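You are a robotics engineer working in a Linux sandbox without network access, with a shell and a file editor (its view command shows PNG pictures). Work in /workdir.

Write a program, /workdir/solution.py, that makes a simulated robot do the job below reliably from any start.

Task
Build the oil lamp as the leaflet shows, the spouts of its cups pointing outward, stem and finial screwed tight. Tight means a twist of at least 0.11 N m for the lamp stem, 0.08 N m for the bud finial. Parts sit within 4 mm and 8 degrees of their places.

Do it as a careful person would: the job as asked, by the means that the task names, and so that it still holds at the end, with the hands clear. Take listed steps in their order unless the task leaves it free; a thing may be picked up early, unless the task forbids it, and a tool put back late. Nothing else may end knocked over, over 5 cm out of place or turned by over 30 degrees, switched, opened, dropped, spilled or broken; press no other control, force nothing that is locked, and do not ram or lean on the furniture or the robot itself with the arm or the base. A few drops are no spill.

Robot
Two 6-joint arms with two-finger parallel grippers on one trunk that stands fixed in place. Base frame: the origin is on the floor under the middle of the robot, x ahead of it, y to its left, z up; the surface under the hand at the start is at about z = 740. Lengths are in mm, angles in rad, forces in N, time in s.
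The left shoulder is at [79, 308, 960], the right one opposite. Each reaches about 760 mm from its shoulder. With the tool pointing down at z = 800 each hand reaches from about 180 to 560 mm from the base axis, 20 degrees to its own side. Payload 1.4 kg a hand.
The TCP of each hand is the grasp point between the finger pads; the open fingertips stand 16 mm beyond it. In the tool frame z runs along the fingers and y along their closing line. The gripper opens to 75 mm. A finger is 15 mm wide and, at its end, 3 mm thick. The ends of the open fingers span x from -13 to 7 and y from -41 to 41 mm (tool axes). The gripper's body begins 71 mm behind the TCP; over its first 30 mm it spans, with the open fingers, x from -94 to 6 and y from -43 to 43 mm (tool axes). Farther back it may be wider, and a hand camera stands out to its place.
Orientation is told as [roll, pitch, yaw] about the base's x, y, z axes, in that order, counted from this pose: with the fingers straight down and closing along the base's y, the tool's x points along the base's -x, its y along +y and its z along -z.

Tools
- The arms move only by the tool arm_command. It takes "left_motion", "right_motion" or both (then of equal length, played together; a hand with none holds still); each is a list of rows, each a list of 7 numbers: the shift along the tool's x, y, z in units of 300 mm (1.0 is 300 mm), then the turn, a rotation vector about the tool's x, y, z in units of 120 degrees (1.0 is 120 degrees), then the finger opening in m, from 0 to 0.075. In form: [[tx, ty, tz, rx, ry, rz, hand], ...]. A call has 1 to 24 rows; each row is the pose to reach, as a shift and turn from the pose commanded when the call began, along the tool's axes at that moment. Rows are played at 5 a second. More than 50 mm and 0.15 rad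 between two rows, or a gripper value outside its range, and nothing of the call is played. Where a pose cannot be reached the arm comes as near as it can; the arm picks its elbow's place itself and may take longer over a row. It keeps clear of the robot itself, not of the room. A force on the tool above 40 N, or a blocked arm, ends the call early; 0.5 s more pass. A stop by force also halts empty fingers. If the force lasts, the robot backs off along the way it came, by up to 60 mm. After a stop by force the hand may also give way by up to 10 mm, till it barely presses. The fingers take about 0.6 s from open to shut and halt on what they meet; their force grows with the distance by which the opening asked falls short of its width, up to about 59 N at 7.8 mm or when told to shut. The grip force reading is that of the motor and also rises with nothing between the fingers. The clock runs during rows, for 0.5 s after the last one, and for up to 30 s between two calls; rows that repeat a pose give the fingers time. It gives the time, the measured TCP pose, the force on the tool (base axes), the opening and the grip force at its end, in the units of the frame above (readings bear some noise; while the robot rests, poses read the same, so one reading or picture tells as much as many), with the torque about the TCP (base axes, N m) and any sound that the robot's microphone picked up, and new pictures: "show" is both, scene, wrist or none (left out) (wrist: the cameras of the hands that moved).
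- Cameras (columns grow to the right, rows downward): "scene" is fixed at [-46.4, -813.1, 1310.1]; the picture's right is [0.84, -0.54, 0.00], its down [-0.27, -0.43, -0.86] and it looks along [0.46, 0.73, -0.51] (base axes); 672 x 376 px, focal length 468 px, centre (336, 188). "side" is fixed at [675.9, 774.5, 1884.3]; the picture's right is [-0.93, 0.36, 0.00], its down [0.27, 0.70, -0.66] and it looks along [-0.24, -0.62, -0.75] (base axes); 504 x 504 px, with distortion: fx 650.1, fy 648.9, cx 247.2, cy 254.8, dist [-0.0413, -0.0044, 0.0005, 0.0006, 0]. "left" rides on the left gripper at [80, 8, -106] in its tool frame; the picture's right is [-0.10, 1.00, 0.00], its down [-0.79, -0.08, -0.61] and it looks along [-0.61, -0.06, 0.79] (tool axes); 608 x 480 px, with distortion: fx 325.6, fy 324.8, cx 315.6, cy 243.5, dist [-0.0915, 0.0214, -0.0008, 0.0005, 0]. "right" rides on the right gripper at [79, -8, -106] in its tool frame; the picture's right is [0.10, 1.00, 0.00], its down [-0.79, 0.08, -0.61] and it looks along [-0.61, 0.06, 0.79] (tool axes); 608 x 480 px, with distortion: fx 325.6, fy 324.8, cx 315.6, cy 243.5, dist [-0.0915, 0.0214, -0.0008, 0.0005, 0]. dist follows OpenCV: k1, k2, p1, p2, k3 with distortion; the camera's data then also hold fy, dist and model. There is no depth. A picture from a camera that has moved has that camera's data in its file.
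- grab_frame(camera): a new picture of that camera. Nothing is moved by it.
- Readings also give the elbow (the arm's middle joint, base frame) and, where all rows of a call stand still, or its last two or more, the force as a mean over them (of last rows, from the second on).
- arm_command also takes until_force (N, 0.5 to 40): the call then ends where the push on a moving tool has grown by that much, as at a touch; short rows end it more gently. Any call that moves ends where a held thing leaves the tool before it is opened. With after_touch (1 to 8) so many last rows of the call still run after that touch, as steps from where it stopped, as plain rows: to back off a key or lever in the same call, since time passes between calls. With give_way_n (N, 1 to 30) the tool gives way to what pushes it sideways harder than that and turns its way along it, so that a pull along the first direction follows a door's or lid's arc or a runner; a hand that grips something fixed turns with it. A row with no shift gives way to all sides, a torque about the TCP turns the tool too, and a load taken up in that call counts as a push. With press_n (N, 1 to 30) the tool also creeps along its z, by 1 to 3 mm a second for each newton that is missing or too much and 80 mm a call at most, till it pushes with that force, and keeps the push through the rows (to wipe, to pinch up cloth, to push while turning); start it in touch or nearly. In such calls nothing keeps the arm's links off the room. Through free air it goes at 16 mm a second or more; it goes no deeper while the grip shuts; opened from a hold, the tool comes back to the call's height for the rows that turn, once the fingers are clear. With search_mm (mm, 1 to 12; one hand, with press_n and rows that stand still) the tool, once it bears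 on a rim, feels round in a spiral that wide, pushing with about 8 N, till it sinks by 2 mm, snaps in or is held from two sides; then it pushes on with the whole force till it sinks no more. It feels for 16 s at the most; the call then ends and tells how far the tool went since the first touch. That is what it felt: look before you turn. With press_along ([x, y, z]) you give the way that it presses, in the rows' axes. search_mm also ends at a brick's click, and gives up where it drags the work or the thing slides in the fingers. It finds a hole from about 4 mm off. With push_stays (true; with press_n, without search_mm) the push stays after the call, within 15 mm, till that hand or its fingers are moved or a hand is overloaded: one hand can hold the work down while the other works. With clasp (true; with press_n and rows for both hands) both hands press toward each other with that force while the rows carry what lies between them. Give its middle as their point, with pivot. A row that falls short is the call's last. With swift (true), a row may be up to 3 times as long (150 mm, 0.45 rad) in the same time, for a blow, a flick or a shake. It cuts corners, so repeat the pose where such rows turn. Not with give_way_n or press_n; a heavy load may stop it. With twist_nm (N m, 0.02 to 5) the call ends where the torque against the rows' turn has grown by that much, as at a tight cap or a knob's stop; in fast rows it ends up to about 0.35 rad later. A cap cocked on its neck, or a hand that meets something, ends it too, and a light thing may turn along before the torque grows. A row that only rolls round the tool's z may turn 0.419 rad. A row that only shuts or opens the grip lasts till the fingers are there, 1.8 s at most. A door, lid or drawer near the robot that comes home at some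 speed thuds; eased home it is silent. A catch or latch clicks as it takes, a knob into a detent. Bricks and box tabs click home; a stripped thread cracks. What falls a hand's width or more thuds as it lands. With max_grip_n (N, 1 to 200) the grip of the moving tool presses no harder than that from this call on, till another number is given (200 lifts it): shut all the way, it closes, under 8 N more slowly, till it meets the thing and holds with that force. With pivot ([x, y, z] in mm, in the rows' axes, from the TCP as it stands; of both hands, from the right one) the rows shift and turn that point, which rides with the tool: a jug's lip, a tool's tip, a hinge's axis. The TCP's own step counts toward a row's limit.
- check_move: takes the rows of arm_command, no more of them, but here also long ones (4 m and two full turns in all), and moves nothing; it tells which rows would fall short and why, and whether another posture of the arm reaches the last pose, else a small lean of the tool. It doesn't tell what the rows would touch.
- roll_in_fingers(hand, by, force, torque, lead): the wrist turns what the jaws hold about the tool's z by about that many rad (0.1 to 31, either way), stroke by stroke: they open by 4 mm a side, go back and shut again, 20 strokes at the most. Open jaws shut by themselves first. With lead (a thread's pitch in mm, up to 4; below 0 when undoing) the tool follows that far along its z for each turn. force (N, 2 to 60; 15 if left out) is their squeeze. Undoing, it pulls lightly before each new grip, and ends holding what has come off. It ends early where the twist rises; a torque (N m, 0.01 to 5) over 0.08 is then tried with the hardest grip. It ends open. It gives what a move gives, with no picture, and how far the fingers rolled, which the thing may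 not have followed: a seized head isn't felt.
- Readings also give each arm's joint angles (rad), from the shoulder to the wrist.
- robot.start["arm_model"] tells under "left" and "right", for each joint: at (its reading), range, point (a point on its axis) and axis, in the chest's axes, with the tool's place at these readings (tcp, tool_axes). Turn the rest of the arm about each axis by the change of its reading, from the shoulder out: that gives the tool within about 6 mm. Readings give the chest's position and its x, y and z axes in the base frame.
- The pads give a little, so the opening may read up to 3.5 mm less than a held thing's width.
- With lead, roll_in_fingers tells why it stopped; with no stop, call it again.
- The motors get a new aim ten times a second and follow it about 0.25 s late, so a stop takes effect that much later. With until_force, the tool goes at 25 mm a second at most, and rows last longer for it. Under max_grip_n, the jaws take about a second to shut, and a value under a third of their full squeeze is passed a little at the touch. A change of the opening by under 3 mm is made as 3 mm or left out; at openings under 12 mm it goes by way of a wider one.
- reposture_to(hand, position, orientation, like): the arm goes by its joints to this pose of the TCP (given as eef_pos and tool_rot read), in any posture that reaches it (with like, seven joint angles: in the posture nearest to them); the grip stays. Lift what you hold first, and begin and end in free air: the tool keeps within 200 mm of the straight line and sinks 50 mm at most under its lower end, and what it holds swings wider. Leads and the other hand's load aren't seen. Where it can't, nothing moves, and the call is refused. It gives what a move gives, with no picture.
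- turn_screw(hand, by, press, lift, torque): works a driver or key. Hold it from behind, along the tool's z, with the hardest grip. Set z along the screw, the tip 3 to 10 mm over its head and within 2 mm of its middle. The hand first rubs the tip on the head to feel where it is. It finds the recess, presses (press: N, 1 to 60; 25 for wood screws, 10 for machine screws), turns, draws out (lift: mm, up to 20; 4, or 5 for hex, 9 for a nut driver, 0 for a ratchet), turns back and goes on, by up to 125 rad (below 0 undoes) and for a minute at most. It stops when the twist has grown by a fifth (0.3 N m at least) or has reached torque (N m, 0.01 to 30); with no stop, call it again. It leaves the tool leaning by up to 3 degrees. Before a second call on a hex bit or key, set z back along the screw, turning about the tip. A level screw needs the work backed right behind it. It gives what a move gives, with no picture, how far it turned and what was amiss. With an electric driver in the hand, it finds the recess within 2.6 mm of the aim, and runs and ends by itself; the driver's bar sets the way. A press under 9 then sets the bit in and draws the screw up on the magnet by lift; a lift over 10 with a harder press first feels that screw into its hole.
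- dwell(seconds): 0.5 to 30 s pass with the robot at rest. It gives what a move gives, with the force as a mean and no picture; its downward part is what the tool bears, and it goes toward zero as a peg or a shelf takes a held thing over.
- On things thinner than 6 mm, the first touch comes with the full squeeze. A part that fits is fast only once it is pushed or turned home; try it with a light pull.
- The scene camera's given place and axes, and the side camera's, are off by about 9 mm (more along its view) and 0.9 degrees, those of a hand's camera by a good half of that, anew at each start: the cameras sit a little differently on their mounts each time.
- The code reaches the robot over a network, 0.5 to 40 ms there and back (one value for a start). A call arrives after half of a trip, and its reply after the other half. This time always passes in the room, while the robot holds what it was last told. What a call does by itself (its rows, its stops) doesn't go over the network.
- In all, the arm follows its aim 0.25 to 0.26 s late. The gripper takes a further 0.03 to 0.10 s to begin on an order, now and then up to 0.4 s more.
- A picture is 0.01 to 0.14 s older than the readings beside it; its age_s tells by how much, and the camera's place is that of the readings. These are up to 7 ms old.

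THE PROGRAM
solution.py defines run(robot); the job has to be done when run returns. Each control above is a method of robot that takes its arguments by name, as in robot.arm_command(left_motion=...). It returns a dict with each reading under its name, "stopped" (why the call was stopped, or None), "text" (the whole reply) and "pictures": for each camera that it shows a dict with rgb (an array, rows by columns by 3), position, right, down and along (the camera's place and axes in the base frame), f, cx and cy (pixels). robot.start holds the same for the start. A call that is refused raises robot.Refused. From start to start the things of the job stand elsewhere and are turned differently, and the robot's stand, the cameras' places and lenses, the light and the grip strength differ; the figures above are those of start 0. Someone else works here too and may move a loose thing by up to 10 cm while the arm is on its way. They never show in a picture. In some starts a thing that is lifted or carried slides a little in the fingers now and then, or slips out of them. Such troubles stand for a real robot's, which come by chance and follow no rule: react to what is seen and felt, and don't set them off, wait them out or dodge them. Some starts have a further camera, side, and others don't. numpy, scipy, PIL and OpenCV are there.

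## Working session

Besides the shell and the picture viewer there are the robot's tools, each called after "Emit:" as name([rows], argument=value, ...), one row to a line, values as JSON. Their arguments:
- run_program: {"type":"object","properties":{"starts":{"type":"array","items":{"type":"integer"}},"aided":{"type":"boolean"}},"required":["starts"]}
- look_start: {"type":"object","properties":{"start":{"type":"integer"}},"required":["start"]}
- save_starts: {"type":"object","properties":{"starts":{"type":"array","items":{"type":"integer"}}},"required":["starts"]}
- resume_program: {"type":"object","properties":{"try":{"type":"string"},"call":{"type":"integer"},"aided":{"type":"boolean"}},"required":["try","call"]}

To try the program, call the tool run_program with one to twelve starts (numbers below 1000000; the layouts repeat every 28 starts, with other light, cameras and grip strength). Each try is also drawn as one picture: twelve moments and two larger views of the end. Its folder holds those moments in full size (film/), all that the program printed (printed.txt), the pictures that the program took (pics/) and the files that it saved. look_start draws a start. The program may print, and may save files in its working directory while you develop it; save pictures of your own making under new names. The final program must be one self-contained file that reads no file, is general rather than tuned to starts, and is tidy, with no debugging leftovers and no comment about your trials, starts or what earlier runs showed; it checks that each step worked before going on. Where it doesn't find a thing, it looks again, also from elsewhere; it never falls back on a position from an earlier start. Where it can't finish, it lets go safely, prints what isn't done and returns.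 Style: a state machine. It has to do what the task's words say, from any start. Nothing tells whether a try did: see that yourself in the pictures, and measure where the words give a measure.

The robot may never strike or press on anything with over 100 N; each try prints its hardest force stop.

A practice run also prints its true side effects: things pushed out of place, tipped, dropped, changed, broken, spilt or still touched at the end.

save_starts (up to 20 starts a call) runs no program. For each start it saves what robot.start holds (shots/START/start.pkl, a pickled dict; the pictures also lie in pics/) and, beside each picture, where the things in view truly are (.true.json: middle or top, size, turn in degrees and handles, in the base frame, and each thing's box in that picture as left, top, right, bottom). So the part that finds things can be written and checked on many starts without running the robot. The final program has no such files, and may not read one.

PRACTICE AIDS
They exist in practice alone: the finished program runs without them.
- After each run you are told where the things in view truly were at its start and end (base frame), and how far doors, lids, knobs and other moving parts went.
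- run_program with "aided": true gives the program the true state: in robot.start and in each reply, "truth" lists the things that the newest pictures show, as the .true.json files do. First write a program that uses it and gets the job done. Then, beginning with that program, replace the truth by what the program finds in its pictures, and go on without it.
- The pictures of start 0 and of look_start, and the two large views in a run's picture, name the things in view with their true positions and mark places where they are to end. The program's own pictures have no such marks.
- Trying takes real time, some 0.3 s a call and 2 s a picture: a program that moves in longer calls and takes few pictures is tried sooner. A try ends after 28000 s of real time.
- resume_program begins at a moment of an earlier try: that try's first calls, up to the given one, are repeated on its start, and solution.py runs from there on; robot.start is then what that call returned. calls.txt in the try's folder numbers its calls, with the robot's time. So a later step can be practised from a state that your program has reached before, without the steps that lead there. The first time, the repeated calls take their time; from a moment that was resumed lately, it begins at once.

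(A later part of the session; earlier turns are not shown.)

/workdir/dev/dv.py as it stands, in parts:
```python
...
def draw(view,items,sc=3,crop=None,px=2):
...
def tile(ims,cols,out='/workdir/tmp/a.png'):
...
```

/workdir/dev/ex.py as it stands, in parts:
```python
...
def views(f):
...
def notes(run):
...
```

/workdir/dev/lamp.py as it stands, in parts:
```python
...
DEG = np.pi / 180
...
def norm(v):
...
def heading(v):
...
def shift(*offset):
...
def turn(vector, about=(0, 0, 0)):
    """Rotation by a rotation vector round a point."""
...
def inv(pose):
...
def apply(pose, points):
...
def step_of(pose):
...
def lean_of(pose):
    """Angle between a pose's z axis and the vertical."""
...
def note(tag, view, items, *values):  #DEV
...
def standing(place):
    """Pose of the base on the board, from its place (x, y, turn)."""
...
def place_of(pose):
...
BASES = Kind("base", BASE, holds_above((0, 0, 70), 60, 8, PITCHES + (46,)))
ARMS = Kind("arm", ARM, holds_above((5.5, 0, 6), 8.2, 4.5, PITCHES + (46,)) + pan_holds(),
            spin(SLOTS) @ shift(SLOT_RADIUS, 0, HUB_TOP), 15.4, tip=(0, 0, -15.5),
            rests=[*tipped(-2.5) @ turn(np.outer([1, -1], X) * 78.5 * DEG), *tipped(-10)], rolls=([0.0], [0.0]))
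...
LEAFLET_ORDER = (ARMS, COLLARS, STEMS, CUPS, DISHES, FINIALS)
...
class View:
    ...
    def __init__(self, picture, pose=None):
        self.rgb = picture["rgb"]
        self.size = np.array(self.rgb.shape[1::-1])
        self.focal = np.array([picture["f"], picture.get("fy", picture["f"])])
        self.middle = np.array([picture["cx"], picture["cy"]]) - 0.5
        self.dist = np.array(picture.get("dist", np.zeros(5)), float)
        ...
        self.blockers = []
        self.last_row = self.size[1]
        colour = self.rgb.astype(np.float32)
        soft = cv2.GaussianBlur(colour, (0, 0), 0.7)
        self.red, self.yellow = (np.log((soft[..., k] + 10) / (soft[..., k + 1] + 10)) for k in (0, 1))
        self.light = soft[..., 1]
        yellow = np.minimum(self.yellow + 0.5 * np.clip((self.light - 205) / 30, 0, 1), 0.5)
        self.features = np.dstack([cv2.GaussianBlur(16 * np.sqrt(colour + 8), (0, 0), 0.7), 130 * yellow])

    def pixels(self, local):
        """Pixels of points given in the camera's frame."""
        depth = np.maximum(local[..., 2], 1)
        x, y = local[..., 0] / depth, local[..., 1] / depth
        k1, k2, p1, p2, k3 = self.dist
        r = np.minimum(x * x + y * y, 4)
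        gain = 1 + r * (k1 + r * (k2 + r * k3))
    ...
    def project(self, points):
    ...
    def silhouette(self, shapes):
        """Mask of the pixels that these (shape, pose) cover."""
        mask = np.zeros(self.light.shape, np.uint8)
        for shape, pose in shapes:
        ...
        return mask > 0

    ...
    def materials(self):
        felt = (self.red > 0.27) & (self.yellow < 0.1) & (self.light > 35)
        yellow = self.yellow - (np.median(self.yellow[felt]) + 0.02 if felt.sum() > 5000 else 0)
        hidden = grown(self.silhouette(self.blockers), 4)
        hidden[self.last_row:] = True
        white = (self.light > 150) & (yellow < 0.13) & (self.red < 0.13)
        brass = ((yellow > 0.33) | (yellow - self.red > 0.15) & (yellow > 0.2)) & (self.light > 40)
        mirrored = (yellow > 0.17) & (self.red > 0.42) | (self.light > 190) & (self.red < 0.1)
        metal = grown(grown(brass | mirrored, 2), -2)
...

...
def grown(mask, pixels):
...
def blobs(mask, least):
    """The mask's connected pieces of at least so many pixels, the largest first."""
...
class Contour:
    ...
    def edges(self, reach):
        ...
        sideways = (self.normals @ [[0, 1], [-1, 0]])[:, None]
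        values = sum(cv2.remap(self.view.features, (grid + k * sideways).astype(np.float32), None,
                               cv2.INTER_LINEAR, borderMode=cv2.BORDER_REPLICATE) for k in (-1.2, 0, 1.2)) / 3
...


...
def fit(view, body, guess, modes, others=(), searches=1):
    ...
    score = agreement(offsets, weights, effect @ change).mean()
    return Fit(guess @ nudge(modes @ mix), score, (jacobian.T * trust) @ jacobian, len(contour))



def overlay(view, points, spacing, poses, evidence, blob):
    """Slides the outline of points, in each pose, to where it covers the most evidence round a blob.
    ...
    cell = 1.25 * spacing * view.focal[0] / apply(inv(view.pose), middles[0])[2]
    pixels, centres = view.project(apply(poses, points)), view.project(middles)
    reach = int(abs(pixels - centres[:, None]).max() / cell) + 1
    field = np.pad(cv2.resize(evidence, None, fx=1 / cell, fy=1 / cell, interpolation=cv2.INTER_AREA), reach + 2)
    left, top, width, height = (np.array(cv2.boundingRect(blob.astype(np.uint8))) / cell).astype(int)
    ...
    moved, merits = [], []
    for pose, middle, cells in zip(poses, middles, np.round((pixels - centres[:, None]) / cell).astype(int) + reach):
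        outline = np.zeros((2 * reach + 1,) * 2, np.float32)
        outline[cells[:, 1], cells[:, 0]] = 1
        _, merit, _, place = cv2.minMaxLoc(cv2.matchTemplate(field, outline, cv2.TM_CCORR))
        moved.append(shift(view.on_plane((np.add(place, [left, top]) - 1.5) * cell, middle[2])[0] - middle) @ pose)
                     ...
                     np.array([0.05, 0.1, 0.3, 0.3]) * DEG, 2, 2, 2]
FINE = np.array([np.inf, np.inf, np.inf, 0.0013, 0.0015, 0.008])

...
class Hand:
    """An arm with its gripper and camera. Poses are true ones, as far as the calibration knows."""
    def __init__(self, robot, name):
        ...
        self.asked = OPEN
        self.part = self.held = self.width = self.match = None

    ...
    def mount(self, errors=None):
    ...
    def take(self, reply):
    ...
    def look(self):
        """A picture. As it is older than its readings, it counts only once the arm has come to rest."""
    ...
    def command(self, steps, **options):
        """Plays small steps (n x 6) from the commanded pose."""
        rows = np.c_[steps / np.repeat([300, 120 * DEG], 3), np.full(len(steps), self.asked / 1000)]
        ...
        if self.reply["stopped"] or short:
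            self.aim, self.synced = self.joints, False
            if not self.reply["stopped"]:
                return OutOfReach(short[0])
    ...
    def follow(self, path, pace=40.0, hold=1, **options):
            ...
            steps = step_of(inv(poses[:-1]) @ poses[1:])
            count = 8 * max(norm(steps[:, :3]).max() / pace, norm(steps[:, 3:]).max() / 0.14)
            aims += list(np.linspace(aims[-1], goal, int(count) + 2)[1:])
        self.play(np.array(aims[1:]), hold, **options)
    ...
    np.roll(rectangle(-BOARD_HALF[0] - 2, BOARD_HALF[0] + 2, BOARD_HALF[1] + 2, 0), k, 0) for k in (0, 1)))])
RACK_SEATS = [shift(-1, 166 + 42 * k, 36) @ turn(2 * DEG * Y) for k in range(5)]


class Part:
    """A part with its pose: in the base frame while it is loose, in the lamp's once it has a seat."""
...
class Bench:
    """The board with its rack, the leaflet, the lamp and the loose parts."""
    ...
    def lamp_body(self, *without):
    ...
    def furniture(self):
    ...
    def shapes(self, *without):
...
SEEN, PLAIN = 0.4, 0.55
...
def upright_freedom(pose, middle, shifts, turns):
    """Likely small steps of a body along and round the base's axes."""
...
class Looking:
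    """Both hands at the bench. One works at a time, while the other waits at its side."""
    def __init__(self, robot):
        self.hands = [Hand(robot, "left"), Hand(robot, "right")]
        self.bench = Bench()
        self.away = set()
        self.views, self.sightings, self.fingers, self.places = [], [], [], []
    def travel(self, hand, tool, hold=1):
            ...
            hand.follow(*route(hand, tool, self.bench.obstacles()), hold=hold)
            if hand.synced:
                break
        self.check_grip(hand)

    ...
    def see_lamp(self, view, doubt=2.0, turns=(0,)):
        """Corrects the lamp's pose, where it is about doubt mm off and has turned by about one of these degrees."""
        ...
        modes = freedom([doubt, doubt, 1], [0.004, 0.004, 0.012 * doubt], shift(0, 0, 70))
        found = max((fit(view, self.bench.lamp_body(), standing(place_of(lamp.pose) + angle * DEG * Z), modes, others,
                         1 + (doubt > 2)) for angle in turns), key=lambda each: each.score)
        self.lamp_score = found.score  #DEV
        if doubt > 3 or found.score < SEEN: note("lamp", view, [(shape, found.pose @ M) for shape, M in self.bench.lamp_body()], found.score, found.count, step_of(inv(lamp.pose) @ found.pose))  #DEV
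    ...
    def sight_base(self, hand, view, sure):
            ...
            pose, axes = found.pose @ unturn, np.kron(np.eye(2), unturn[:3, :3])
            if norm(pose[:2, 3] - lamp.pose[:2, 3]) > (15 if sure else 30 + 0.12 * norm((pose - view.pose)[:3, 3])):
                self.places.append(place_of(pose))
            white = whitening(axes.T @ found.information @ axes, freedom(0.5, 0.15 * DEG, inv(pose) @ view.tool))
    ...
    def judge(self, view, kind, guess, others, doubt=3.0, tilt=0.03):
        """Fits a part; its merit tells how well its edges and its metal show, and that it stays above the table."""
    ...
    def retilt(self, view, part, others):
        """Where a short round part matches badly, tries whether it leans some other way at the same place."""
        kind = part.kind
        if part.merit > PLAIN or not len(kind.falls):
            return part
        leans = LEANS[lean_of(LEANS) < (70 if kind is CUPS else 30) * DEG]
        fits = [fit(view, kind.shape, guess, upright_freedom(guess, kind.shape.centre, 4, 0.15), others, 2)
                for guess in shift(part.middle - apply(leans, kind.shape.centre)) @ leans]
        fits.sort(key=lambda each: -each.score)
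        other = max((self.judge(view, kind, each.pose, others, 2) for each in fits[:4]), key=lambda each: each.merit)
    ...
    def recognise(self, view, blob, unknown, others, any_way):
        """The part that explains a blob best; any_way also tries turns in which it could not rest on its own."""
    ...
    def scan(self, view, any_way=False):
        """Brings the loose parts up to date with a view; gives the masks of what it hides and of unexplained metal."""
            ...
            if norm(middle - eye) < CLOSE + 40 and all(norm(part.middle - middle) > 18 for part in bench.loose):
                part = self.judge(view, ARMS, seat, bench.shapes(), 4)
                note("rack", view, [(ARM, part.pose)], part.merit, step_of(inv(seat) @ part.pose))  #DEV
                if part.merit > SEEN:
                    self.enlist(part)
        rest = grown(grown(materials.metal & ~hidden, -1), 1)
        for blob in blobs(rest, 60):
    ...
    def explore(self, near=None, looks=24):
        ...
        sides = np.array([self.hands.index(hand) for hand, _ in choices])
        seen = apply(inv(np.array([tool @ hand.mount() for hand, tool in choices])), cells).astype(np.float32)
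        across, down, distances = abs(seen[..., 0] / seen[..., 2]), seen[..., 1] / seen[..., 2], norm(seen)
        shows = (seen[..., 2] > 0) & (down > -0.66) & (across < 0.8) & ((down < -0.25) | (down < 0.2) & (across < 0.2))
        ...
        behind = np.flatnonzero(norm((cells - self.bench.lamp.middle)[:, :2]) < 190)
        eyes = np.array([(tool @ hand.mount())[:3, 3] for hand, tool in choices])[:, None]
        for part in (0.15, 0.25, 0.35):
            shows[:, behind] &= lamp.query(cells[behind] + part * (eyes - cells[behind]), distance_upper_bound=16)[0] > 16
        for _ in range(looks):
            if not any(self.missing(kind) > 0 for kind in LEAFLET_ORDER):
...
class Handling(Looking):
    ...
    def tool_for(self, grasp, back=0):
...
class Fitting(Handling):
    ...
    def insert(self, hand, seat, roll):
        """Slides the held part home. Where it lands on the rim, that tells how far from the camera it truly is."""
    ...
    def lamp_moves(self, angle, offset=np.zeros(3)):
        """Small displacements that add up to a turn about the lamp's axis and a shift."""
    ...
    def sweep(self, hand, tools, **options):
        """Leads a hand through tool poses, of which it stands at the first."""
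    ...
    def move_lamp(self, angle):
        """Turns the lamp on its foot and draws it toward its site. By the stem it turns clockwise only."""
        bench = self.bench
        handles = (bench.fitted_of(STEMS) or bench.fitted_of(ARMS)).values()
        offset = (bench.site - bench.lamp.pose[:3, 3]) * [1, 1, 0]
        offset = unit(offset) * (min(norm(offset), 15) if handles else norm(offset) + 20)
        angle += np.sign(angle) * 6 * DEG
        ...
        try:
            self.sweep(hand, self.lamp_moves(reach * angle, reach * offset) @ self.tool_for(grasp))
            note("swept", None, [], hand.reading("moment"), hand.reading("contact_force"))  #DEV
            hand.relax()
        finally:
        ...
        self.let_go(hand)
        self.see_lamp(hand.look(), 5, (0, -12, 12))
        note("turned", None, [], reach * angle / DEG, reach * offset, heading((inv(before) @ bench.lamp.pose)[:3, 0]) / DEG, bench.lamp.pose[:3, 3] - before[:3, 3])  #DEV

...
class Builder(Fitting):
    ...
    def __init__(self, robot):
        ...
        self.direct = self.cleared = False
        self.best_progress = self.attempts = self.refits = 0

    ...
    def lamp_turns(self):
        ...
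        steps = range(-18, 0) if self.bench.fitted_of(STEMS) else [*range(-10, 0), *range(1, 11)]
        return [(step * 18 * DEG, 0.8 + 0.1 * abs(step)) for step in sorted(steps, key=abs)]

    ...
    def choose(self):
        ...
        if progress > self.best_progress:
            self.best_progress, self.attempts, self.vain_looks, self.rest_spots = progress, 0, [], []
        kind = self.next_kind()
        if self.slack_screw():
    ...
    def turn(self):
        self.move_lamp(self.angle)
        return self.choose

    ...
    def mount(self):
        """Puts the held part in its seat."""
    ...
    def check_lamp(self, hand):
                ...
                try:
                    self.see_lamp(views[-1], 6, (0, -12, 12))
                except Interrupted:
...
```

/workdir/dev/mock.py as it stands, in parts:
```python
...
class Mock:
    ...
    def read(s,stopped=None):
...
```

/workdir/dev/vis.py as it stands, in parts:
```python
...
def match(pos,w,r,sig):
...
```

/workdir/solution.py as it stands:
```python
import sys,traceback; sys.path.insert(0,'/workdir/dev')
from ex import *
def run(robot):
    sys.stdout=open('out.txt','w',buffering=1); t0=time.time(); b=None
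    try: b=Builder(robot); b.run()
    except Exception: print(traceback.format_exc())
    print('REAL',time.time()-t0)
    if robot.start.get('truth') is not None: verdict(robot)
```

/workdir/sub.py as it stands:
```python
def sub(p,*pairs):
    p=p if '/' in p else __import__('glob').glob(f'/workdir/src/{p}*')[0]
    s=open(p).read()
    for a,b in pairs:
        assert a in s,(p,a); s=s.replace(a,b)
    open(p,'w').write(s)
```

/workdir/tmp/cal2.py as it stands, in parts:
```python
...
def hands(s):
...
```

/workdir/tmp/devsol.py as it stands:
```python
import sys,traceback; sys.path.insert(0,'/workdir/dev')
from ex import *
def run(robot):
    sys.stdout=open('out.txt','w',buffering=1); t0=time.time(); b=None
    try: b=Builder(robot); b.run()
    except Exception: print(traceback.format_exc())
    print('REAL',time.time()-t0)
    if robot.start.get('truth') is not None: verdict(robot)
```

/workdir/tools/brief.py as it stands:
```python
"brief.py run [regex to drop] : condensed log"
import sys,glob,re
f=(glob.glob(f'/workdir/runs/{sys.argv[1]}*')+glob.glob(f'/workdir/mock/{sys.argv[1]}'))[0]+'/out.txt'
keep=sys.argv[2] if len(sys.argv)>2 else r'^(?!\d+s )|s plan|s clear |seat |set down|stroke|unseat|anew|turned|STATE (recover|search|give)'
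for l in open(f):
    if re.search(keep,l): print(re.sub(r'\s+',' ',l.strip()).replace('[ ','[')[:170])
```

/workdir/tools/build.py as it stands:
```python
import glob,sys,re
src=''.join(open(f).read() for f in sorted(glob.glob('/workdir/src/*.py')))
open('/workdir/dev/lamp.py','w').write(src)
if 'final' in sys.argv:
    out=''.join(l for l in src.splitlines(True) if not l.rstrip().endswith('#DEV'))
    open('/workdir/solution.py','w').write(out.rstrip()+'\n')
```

View /workdir/tmp/a.png

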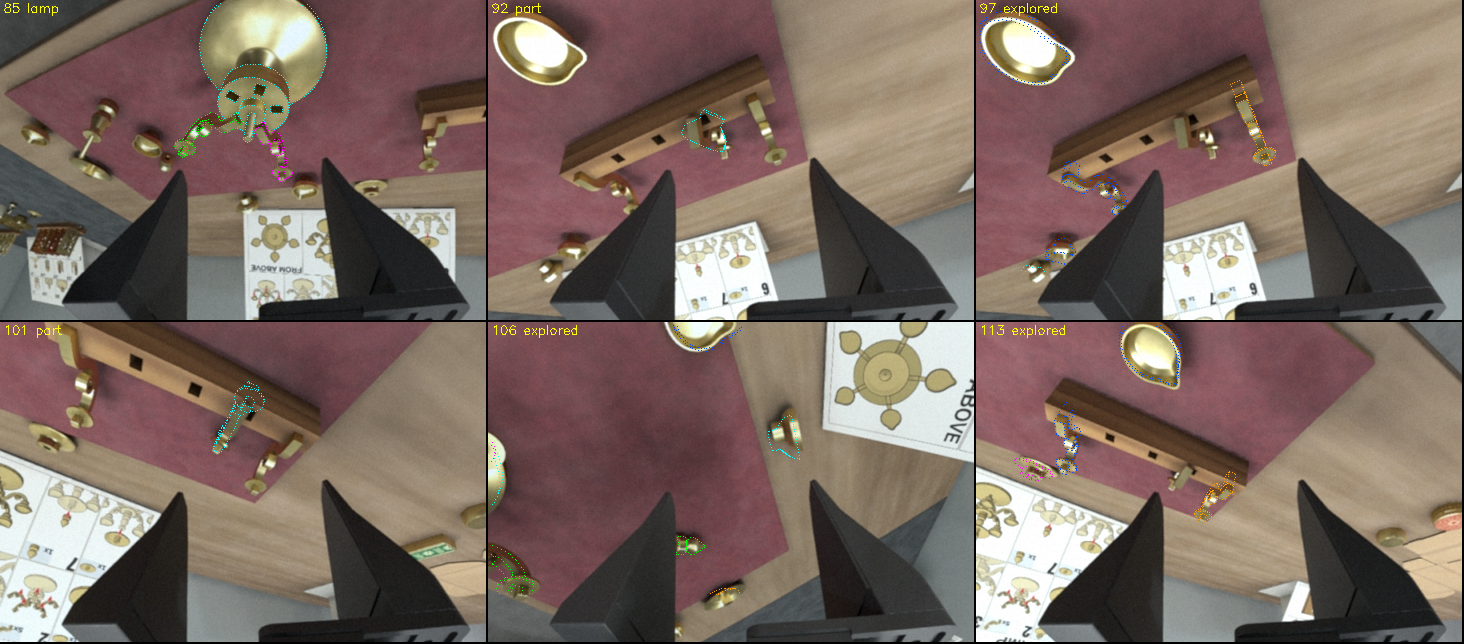

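```bash
cd /workdir && cp -r src tmp/src_047 && python - <<'E'
from sub import sub
sub('30',('''        self.last_row = self.size[1]
        colour = self.rgb.astype(np.float32)
        soft = cv2.GaussianBlur(colour, (0, 0), 0.7)
        self.red, self.yellow = (np.log((soft[..., k] + 10) / (soft[..., k + 1] + 10)) for k in (0, 1))
        self.light = soft[..., 1]
        yellow = np.minimum(self.yellow + 0.5 * np.clip((self.light - 205) / 30, 0, 1), 0.5)
        self.features = np.dstack([cv2.GaussianBlur(16 * np.sqrt(colour + 8), (0, 0), 0.7), 130 * yellow])
''','''        self.last_row = self.size[1]

    def tints(self):
        """How red, how yellow and how light each pixel is."""
        soft = cv2.GaussianBlur(self.rgb.astype(np.float32), (0, 0), 0.7)
        return *(np.log((soft[..., k] + 10) / (soft[..., k + 1] + 10)) for k in (0, 1)), soft[..., 1]

    @functools.lru_cache(3)
    def features(self):
        """The channels in which edges are sought."""
        _, yellow, light = self.tints()
        yellow = np.minimum(yellow + 0.5 * np.clip((light - 205) / 30, 0, 1), 0.5)
        return np.dstack([cv2.GaussianBlur(16 * np.sqrt(self.rgb.astype(np.float32) + 8), (0, 0), 0.7), 130 * yellow])
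'''),
('np.zeros(self.light.shape, np.uint8)','np.zeros(self.rgb.shape[:2], np.uint8)'),
('''        felt = (self.red > 0.27) & (self.yellow < 0.1) & (self.light > 35)
        yellow = self.yellow - (np.median(self.yellow[felt]) + 0.02 if felt.sum() > 5000 else 0)
''','''        red, yellow, light = self.tints()
        felt = (red > 0.27) & (yellow < 0.1) & (light > 35)
        yellow -= np.median(yellow[felt]) + 0.02 if felt.sum() > 5000 else 0
'''),
('''(self.light > 150) & (yellow < 0.13) & (self.red < 0.13)''','''(light > 150) & (yellow < 0.13) & (red < 0.13)'''),
('''(yellow - self.red > 0.15) & (yellow > 0.2)) & (self.light > 40)''','''(yellow - red > 0.15) & (yellow > 0.2)) & (light > 40)'''),
('''(self.red > 0.42) | (self.light > 190) & (self.red < 0.1)''','''(red > 0.42) | (light > 190) & (red < 0.1)'''),
('cv2.remap(self.view.features, ','cv2.remap(self.view.features(), '),
('''    pixels, centres = view.project(apply(poses, points)), view.project(middles)
    reach = int(abs(pixels - centres[:, None]).max() / cell) + 1
''','''    spreads = [np.round((view.project(apply(pose, points)) - centre) / cell).clip(-200, 200).astype(np.int16)
               for pose, centre in zip(poses, view.project(middles))]
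    reach = int(max(abs(spread).max() for spread in spreads))
'''),
('''    for pose, middle, cells in zip(poses, middles, np.round((pixels - centres[:, None]) / cell).astype(int) + reach):
        outline = np.zeros((2 * reach + 1,) * 2, np.float32)
        outline[cells[:, 1], cells[:, 0]] = 1
''','''    for pose, middle, spread in zip(poses, middles, spreads):
        outline = np.zeros((2 * reach + 1,) * 2, np.float32)
        outline[spread[:, 1] + reach, spread[:, 0] + reach] = 1
'''),
('''len(contour))



def overlay''','''len(contour))


def overlay'''))
sub('55',('''        seen = apply(inv(np.array([tool @ hand.mount() for hand, tool in choices])), cells).astype(np.float32)
''','''        cameras = np.array([tool @ hand.mount() for hand, tool in choices])
        seen = apply(inv(cameras).astype(np.float32), cells.astype(np.float32))
'''),
('''        eyes = np.array([(tool @ hand.mount())[:3, 3] for hand, tool in choices])[:, None]
        for part in (0.15, 0.25, 0.35):
            shows[:, behind] &= lamp.query(cells[behind] + part * (eyes - cells[behind]), distance_upper_bound=16)[0] > 16
''','''        for share in (0.15, 0.25, 0.35):
            between = cells[behind] + share * (cameras[:, None, :3, 3] - cells[behind])
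            shows[:, behind] &= lamp.query(between, distance_upper_bound=16)[0] > 16
'''),
('''        self.hands = [Hand(robot, "left"), Hand(robot, "right")]
''','''        self.hands = [Hand(robot, "left"), Hand(robot, "right")]
        self.hands[0].partner, self.hands[1].partner = self.hands[::-1]
'''),
('''            if hand.synced:
                break
''','''            hand.synced &= norm((hand.tool - tool)[:3, 3]) < 11
            if hand.synced:
                break
            note("again", None, [], step_of(inv(tool) @ hand.tool))  #DEV
'''))
sub('40',('''            self.aim, self.synced = self.joints, False
            if not''','''            for hand in (self, self.partner):
                hand.take(self.reply)
                hand.aim, hand.synced = hand.joints, False
            if not'''),
('''        """Plays small steps (n x 6) from the commanded pose."""''','''        """Plays small steps (n x 6) from the commanded pose, which a stop or a shortfall resets for both arms."""'''),
('self.part = self.held = self.width = self.match = None','self.partner = self.part = self.held = self.width = self.match = None'),
('''            count = 8 * max(norm(steps[:, :3]).max() / pace, norm(steps[:, 3:]).max() / 0.14)
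''','''            count = max(8 * norm(steps[:, :3]).max() / pace, 8 * norm(steps[:, 3:]).max() / 0.14,
                        abs(goal - aims[-1])[2] / ELBOW_PACE)
'''),
('FINE = np.array','ELBOW_PACE = 0.1\nFINE = np.array'))
E
grep -n "\.light\|\.red\b\|\.yellow\|\.features" src/* dev/dv.py dev/ex.py dev/mock.py | head; python tools/build.py
cat > tmp/rec.py <<'E'
import sys,glob,resource; sys.path.insert(0,'/workdir/dev')
from ex import *
import lamp
V=notes(sys.argv[1]); L=Looking.__new__(Looking); b=L.bench=Bench(); L.hands=[]
b.board=shift(465,50,749); b.lamp=Part(BASES,standing(np.array([371,53,0.])))
b.loose=[Part(ARMS,b.board@RACK_SEATS[k]) for k in (0,4)]+[Part(ARMS,shift(0,0,0))]*2+[Part(k,shift(0,0,0)) for k in LEAFLET_ORDER[1:] for _ in range(k.count)]
lamp.note=lambda *a:None
ims=[]
for i in map(int,sys.argv[2:]):
    v=V[i](); known=grown(v.silhouette([(p.kind.shape,p.pose) for p in b.loose[:2]]),6)
    hidden=v.materials.hidden|grown(v.silhouette(b.furniture()),4)
    px=v.project(np.array([495,337,775.])).round().astype(int); near=np.zeros(hidden.shape,bool); near[px[1]-35:px[1]+35,px[0]-35:px[0]+35]=1
    rest=grown(grown(v.materials.metal&~hidden&~known&near,-1),1); bl=blobs(rest,60)
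    if not bl: print(i,'no blob'); continue
    t=time.time(); p=L.recognise(v,bl[0],hidden|known,b.shapes(),True)
    print(i,p.kind.name,p.merit,p.middle,lean_of(p.pose)/DEG,heading(p.pose[:3,0])/DEG,time.time()-t,resource.getrusage(0).ru_maxrss/1e3)
    ims.append(draw(v,[(p.kind.shape,p.pose)],3,[px[0]-70,px[1]-60,px[0]+70,px[1]+60],3))
    im=v.rgb.copy(); im[bl[0]]=255; im[hidden]//=2; ims.append(cv2.resize(im[px[1]-60:px[1]+60,px[0]-70:px[0]+70,::-1],None,fx=3,fy=3))
tile(ims,4)
E
python tmp/rec.py 047_start143 92 101 113 118
```

```text
src/30_vision.py:146:        values = sum(cv2.remap(self.view.features(), (grid + k * sideways).astype(np.float32), None,
92 cup 0.42630390925198347 [498.   341.42 763.7 ] 62.60360263778307 32.37448844523214 2.7341694831848145 157.932
101 arm 0.3496817067134272 [491.3  341.33 773.17] 26.321806291008482 1.8091816707349593 1.201998233795166 175.632
113 arm 0.3361239934454471 [496.01 348.18 765.  ] 10.731911571334924 172.05934692955142 1.681868076324463 180.396
118 arm 0.4804317405796631 [500.42 350.21 776.15] 36.16300467176771 3.598800909806595 1.5262115001678467 192.044Traceback (most recent call last):
  File "/workdir/tmp/rec.py", line 18, in <module>
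    im=v.rgb.copy(); im[bl[0]]=255; im[hidden]//=2; ims.append(cv2.resize(im[px[1]-60:px[1]+60,px[0]-70:px[0]+70,::-1],None,fx=3,fy=3))
                                                               ~~~~~~~~~~^^^^^^^^^^^^^^^^^^^^^^^^^^^^^^^^^^^^^^^^^^^^^^^^^^^^^^^^^^^^^
cv2.error: OpenCV(4.12.0) /io/opencv/modules/imgproc/src/resize.cpp:4208: error: (-215:Assertion failed) !ssize.empty() in function 'resize'
```

View /workdir/tmp/a.png

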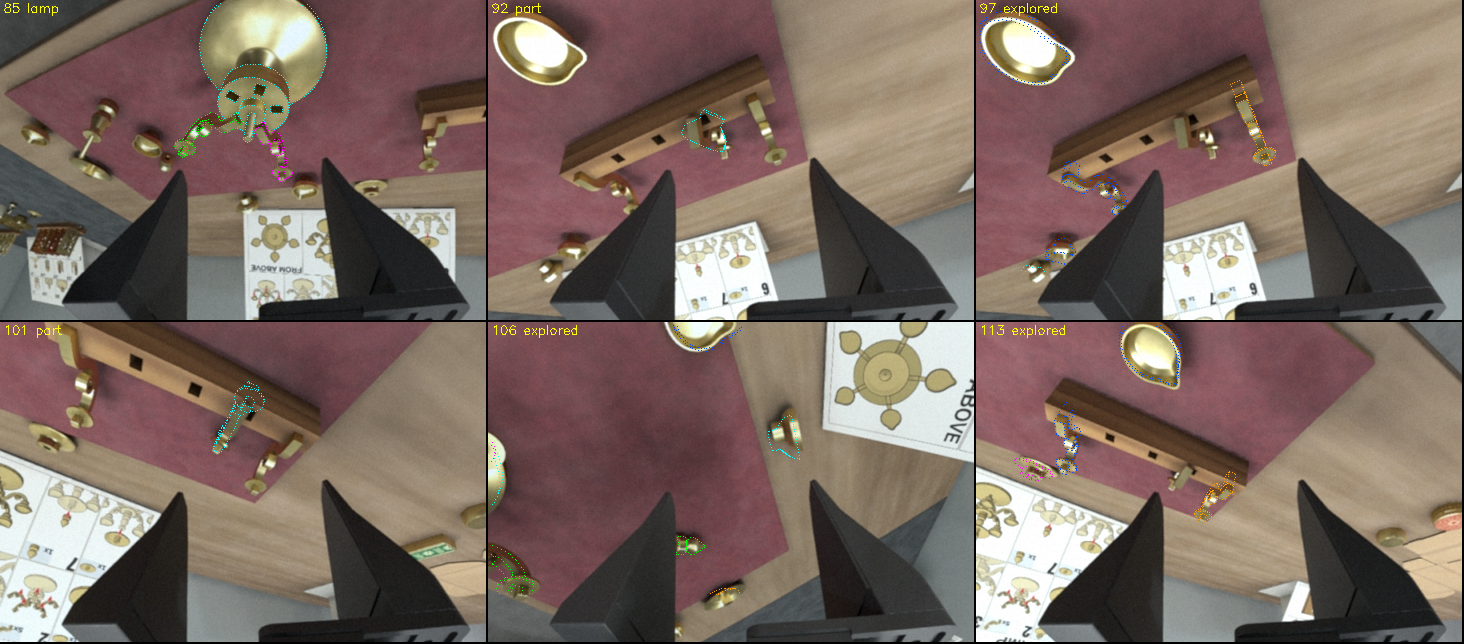

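```bash
cd /workdir && python - <<'E'
from sub import sub
sub('50',('''for k in range(5)]
''','''for k in range(5)]
LEANING_ON_RACK = turn(30 * DEG * Y) @ shift(-ARMS.tip)
'''))
sub('55',('''                part = self.judge(view, ARMS, seat, bench.shapes(), 4)
''','''                part = self.judge(view, ARMS, seat, bench.shapes(), 4)
                for offset in ((-5, -7, 0), (-5, 7, 0), (5, 0, 0)) if part.merit < SEEN and bench.site is not None else ():
                    other = self.judge(view, ARMS, seat @ shift(offset) @ LEANING_ON_RACK, bench.shapes(), 5, 0.12)
                    part = max(part, other, key=lambda each: each.merit)
'''))
E
python tools/build.py; cat > tmp/rec.py <<'E'
import sys,glob,resource; sys.path.insert(0,'/workdir/dev')
from ex import *
import lamp
V=notes(sys.argv[1]); L=Looking.__new__(Looking); b=L.bench=Bench(); L.hands=[]; b.site=np.zeros(3)
b.board=shift(465,53,749); b.lamp=Part(BASES,standing(np.array([371,53,0.])))
ims=[]
def nt(tag,v,items,*a):
    if tag=='rack': print('   ',tag,round(a[0],2),a[1][:3].round(1),(a[1][3:]/DEG).round())
lamp.note=nt
for i in map(int,sys.argv[2:]):
    b.loose=[Part(ARMS,b.board@RACK_SEATS[k],1) for k in (0,4)]+[Part(ARMS,shift(0,0,0),1) for _ in range(2)]+[Part(k,shift(0,0,0),1) for k in LEAFLET_ORDER[1:] for _ in range(k.count)]
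    n=len(b.loose); v=V[i](); t=time.time(); print(i); L.in_region=lambda p:False; L.scan(v)
    for p in b.loose:
        if p.merit<1:
            print(i,p.kind.name,p.merit,p.middle,lean_of(p.pose)/DEG,heading(p.pose[:3,0])/DEG,time.time()-t)
            ims.append(draw(v,[(p.kind.shape,p.pose)],3,'auto',3))
tile(ims,4)
E
python tmp/rec.py 047_start143 92 101 113 118; grep "board" runs/047_start143/out.txt | tail -1
```

```text
92
    rack 0.09 [-6.1  4.2 -6. ] [ 0. -1. -0.]
    rack 0.05 [-11.   -0.2   5.2] [-6. 20. -7.]
    rack 0.38 [ 1.6 -7.5 14.7] [13. 32.  0.]
101
    rack 0.05 [-8.   3.3  5.8] [-4. 20. -5.]
    rack 0.02 [-0.8  0.6 -1.5] [-0. -0.  0.]
    rack 0.47 [14.3 -9.3 19.5] [12. 40.  1.]
101 arm 0.4676199639087559 [504.99 340.28 774.48] 43.46986676868245 7.1006889259986865 0.5861060619354248
113
    rack 0.21 [-2.3  4.3 11.5] [-2. 38.  3.]
    rack 0.29 [-5.4  1.3  9.1] [ 0. 35.  1.]
    rack 0.43 [ 5.1 -6.4 14.9] [10. 33.  0.]
113 arm 0.43383720539575654 [498.77 341.74 773.04] 36.89879566554655 4.048244724669621 0.46015167236328125
118
    rack 0.08 [0.9 1.8 0.7] [ 0.  0. -2.]
    rack 0.13 [ 7.5  3.3 20.2] [-3. 37. -7.]
    rack 0.48 [ 4.6 -0.5 19. ] [13. 32.  0.]
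118 arm 0.48108241706293753 [499.07 347.98 777.92] 36.33736622224342 4.328937271152658 0.36144232749938965
28s board [468.6  51.06 749. ][0.  0.  0.88] [733.9 105.5 740. ][ 1.28 23.98 -6.03]
```

View /workdir/tmp/a.png

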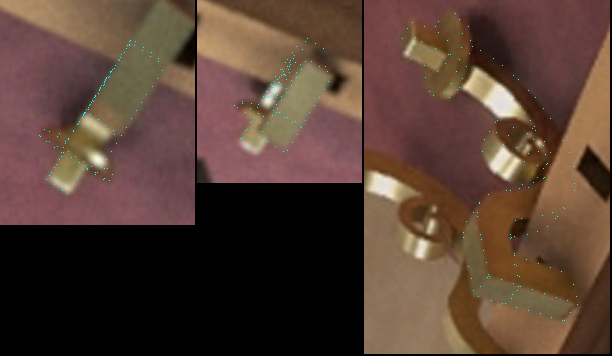

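```bash
cd /workdir && python - <<'E'
from sub import sub
sub('55',('''        found = max((fit(view, self.bench.lamp_body(), standing(place_of(lamp.pose) + angle * DEG * Z), modes, others,
                         1 + (doubt > 2)) for angle in turns), key=lambda each: each.score)
''','''        fits = [fit(view, self.bench.lamp_body(), standing(place_of(lamp.pose) + angle * DEG * Z), modes, others,
                    1 + (doubt > 2)) for angle in turns]
        found = fits[np.argmax([each.score - abs(angle) / 3000 for each, angle in zip(fits, turns)])]
'''),
('''            if norm(pose[:2, 3] - lamp.pose[:2, 3]) > (15 if sure else 30 + 0.12 * norm((pose - view.pose)[:3, 3])):
''','''            aside, above = norm((pose - lamp.pose)[:2, 3]), abs(pose[2, 3] - BOARD)
            if aside > (15 + 2 * above if sure else 30 + 0.12 * norm((pose - view.pose)[:3, 3])):
'''),
('''        """Where a short round part matches badly, tries whether it leans some other way at the same place."""
        kind = part.kind
        if part.merit > PLAIN or not len(kind.falls):
            return part
        leans = LEANS[lean_of(LEANS) < (70 if kind is CUPS else 30) * DEG]
        fits = [fit(view, kind.shape, guess, upright_freedom(guess, kind.shape.centre, 4, 0.15), others, 2)
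                for guess in shift(part.middle - apply(leans, kind.shape.centre)) @ leans]
''','''        """Where a part matches badly, tries whether it leans some other way at the same place."""
        kind = part.kind
        if part.merit > PLAIN:
            return part
        leans = LEANS[lean_of(LEANS) < (70 if kind is CUPS else 30) * DEG] if len(kind.falls) else part.pose[None]
        fits = [fit(view, kind.shape, guess, upright_freedom(guess, kind.shape.centre, 4, 0.15), others, 2)
                for guess in shift(part.middle - apply(leans, kind.shape.centre)) @ leans]
'''))
sub('70',('''        """Turns the lamp on its foot and draws it toward its site. By the stem it turns clockwise only."""
''','''        """Turns the lamp on its foot and draws it toward its site.

        By the stem it turns clockwise only, and the hand bears some of its weight, as the stem may slip in the fingers.
        """
'''),
('''        try:
            self.sweep(hand, self.lamp_moves(reach * angle, reach * offset) @ self.tool_for(grasp))
''','''        by_stem = grasp.part.kind is STEMS
        try:
            self.sweep(hand, shift(0, 0, 12 * by_stem) @ self.lamp_moves(reach * angle, reach * offset) @ self.tool_for(grasp))
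'''),
('''        self.see_lamp(hand.look(), 5, (0, -12, 12))
        note("turned"''','''        self.see_lamp(hand.look(), 5, np.arange(-12, 24 - by_stem * reach * angle / DEG, 12))
        note("turned"'''))
sub('80',('self.see_lamp(views[-1], 6, (0, -12, 12))','self.see_lamp(views[-1], 6, (0, -12, 12, -72, 72, -144, 144))'),
('''        return [(step * 18 * DEG, 0.8 + 0.1 * abs(step)) for''','''        return [(step * 18 * DEG, 0.8 + 0.1 * abs(step) + 0.4 * self.turns) for'''),
('self.best_progress = self.attempts = self.refits = 0','self.best_progress = self.attempts = self.refits = self.turns = 0'),
('''            self.best_progress, self.attempts, self.vain_looks, self.rest_spots = progress, 0, [], []
''','''            self.best_progress, self.attempts, self.turns = progress, 0, 0
            self.vain_looks, self.rest_spots = [], []
'''),
('''        self.move_lamp(self.angle)
''','''        self.turns += bool(self.angle)
        self.move_lamp(self.angle)
'''))
E
python - <<'E'
import re,glob,numpy as np
rows=[]
for f in sorted(glob.glob('/workdir/runs/04[67]*/out.txt')):
    L=open(f).read().split('\n'); kind=None
    for i,l in enumerate(L):
        m=re.match(r'\d+s (plan|clear|stroke) (\w+)',l)
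        if m: kind=m[1][0]+m[2]
        m=re.match(r'\d+s at grasp \[(.*?)\]\[(.*?)\] \[(.*)\]',l)
        if m:
            s=np.array(m[1].split(),float); rows.append((np.linalg.norm(s),f[14:26],kind,s,m[3],L[i+1][:40]))
a=np.array([r[0] for r in rows]); print(len(a),np.percentile(a,[50,75,90,95,99]))
for r in sorted(rows,key=lambda r:-r[0])[:22]: print(round(r[0],1),*r[1:])
E
```

```text
317 [ 1.81670031  2.6851257   4.37613743  6.25051451 11.68397425]
27.5 047_start163 parm [ 18.75   4.14 -19.63] -11.9, 1.4, 19.1 pick: something keeps the fingers from t
18.0 047_start163 parm [  6.51   0.5  -16.75] -6.5, -1.1, 18.0 pick: something keeps the fingers from t
12.2 046_start123 pfinial [-10.38   5.96  -2.3 ] -8.3, 4.3, 2.1 257s grip 18.40
12.1 047_start158 sfinial [6.21 7.04 7.63] 3.5, -3.3, 1.1 144s grip 20.50
9.5 046_start125 pfinial [-3.31  0.05 -8.92] -0.8, -6.1, 8.3 221s grip 20.60
9.2 047_start164 pcup [2.84 2.73 8.3 ] -0.1, 0.4, 2.8 105s grip 40.80
8.8 047_start158 sstem [3.15 7.16 4.06] -1.2, -0.6, 1.1 123s grip 22.70
8.4 047_start163 ccup [ 6.36 -3.88  3.79] -1.5, 2.6, 1.2 55s grip 40.90
8.1 047_start163 sbase [-2.43 -4.37  6.4 ] -3.3, 2.3, 1.1 65s grip 59.40
7.8 047_start164 pdish [-6.92 -0.1  -3.61] -4.5, 1.5, 1.7 139s grip 17.00
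7.7 046_start123 sbase [-5.93 -4.93  0.34] -3.0, 3.0, 0.7 164s grip 59.30
7.6 046_start123 parm [6.64 1.12 3.51] 1.2, -0.4, 3.9 166s grip 7.10
7.2 047_start157 parm [-4.77 -1.35 -5.29] -2.6, 0.4, 1.8 62s grip 20.60
6.8 046_start121 sfinial [ 4.61 -3.66  3.5 ] 6.3, 3.8, 1.7 236s grip 21.20
6.8 046_start123 cstem [ 6.32 -2.41 -0.53] -6.2, 3.1, 2.2 161s grip 21.90
6.4 047_start157 pcup [-5.75 -1.87 -2.05] 0.8, -0.2, 1.7 108s grip 39.60
6.2 046_start126 pfinial [-1.24 -0.16 -6.09] -2.7, -3.8, 6.0 229s grip 20.70
6.1 046_start121 pfinial [ 3.5  -4.85  1.27] -2.2, -2.8, 5.6 234s grip 21.00
5.9 047_start146 pfinial [ 5.15 -1.88  2.07] -2.8, -0.9, 2.4 110s grip 20.70
5.6 047_start164 pcup [2.99 0.53 4.68] 0.9, -0.8, 6.5 103s grip 40.10
5.4 047_start142 sstem [ 5.11 -0.56  1.78] -0.7, 0.1, 1.2 92s grip 22.50
5.3 046_start123 pfinial [-2.   -4.67 -1.59] -0.2, 0.3, 0.7 265s grip 20.60
```

```bash
cd /workdir && python - <<'E'
from sub import sub
sub('60',('''        if norm((hand.tool - self.tool_for(grasp))[:3, 3]) > 14:
            raise''','''        if norm((hand.tool - self.tool_for(grasp))[:3, 3]) > (14 if grasp.part in self.bench.loose else 7):
            hand.synced = False
            raise'''))
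sub('80',('(Interrupted, robot.Refused)','(Interrupted, robot.Refused, ValueError, IndexError, cv2.error)'),
('''                self.attempts += 2
''','''                if not isinstance(trouble, Interrupted): print(__import__("traceback").format_exc())  #DEV
                self.attempts += 2
'''))
E
python tools/build.py; sed -i "s/print('REAL',time.time()-t0)/print('REAL',time.time()-t0,'RSS',__import__('resource').getrusage(0).ru_maxrss\/\/1000)/" tmp/devsol.py; cp tmp/devsol.py solution.py; cd dev && (timeout 500 python mock.py 3,3 > /dev/null 2>&1 & timeout 500 python mock.py 23 > /dev/null 2>&1; wait); cd ..; for s in 3 23; do python tools/brief.py m_start$s '^(?!\d+s )' | cut -c1-200 | tail; grep -c again mock/m_start$s/out.txt; done
```

```text
MOCK drop arm
mount: the held thing left the tool
the arm has fallen
pick: the fingers missed the collar
pick: the fingers missed the collar
The lamp is built.
REAL 262.56896328926086 RSS 430
0
MOCK bump -3.1 [362.2 362.66 762.57] finial
mount: the cup may not sit in its place
The lamp is built.
REAL 265.14486813545227 RSS 421
0
```

```bash
cd /workdir && python - <<'E'
from sub import sub
sub('30',('''        table = (weights[..., None] * np.exp(-0.5 * ((offsets[..., None] - grid) / blur) ** 2)).max(1)
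''','''        table = functools.reduce(np.maximum, (weight[:, None] * np.exp(-0.5 * ((offset[:, None] - grid) / blur) ** 2)
                                              for offset, weight in zip(offsets.T, weights.T)))
'''))
E
python tools/build.py; cp tmp/memsol.py solution.py; cd dev; timeout 120 python mock.py 23 >/dev/null 2>&1; cd ..; grep MEM mock/m_start23/out.txt | tail -4; tail -1 mock/m_start23/out.txt; cp tmp/devsol.py solution.py
```

```text
MEM in look 194 now 194
MEM before look_from 257 now 258
MEM before look_from 267 now 268
MEM before look_from 278 now 278
194s lamp#242 0.28 773 [-0.06 0.2  0.03][-0.09 0.06 0.15]
```

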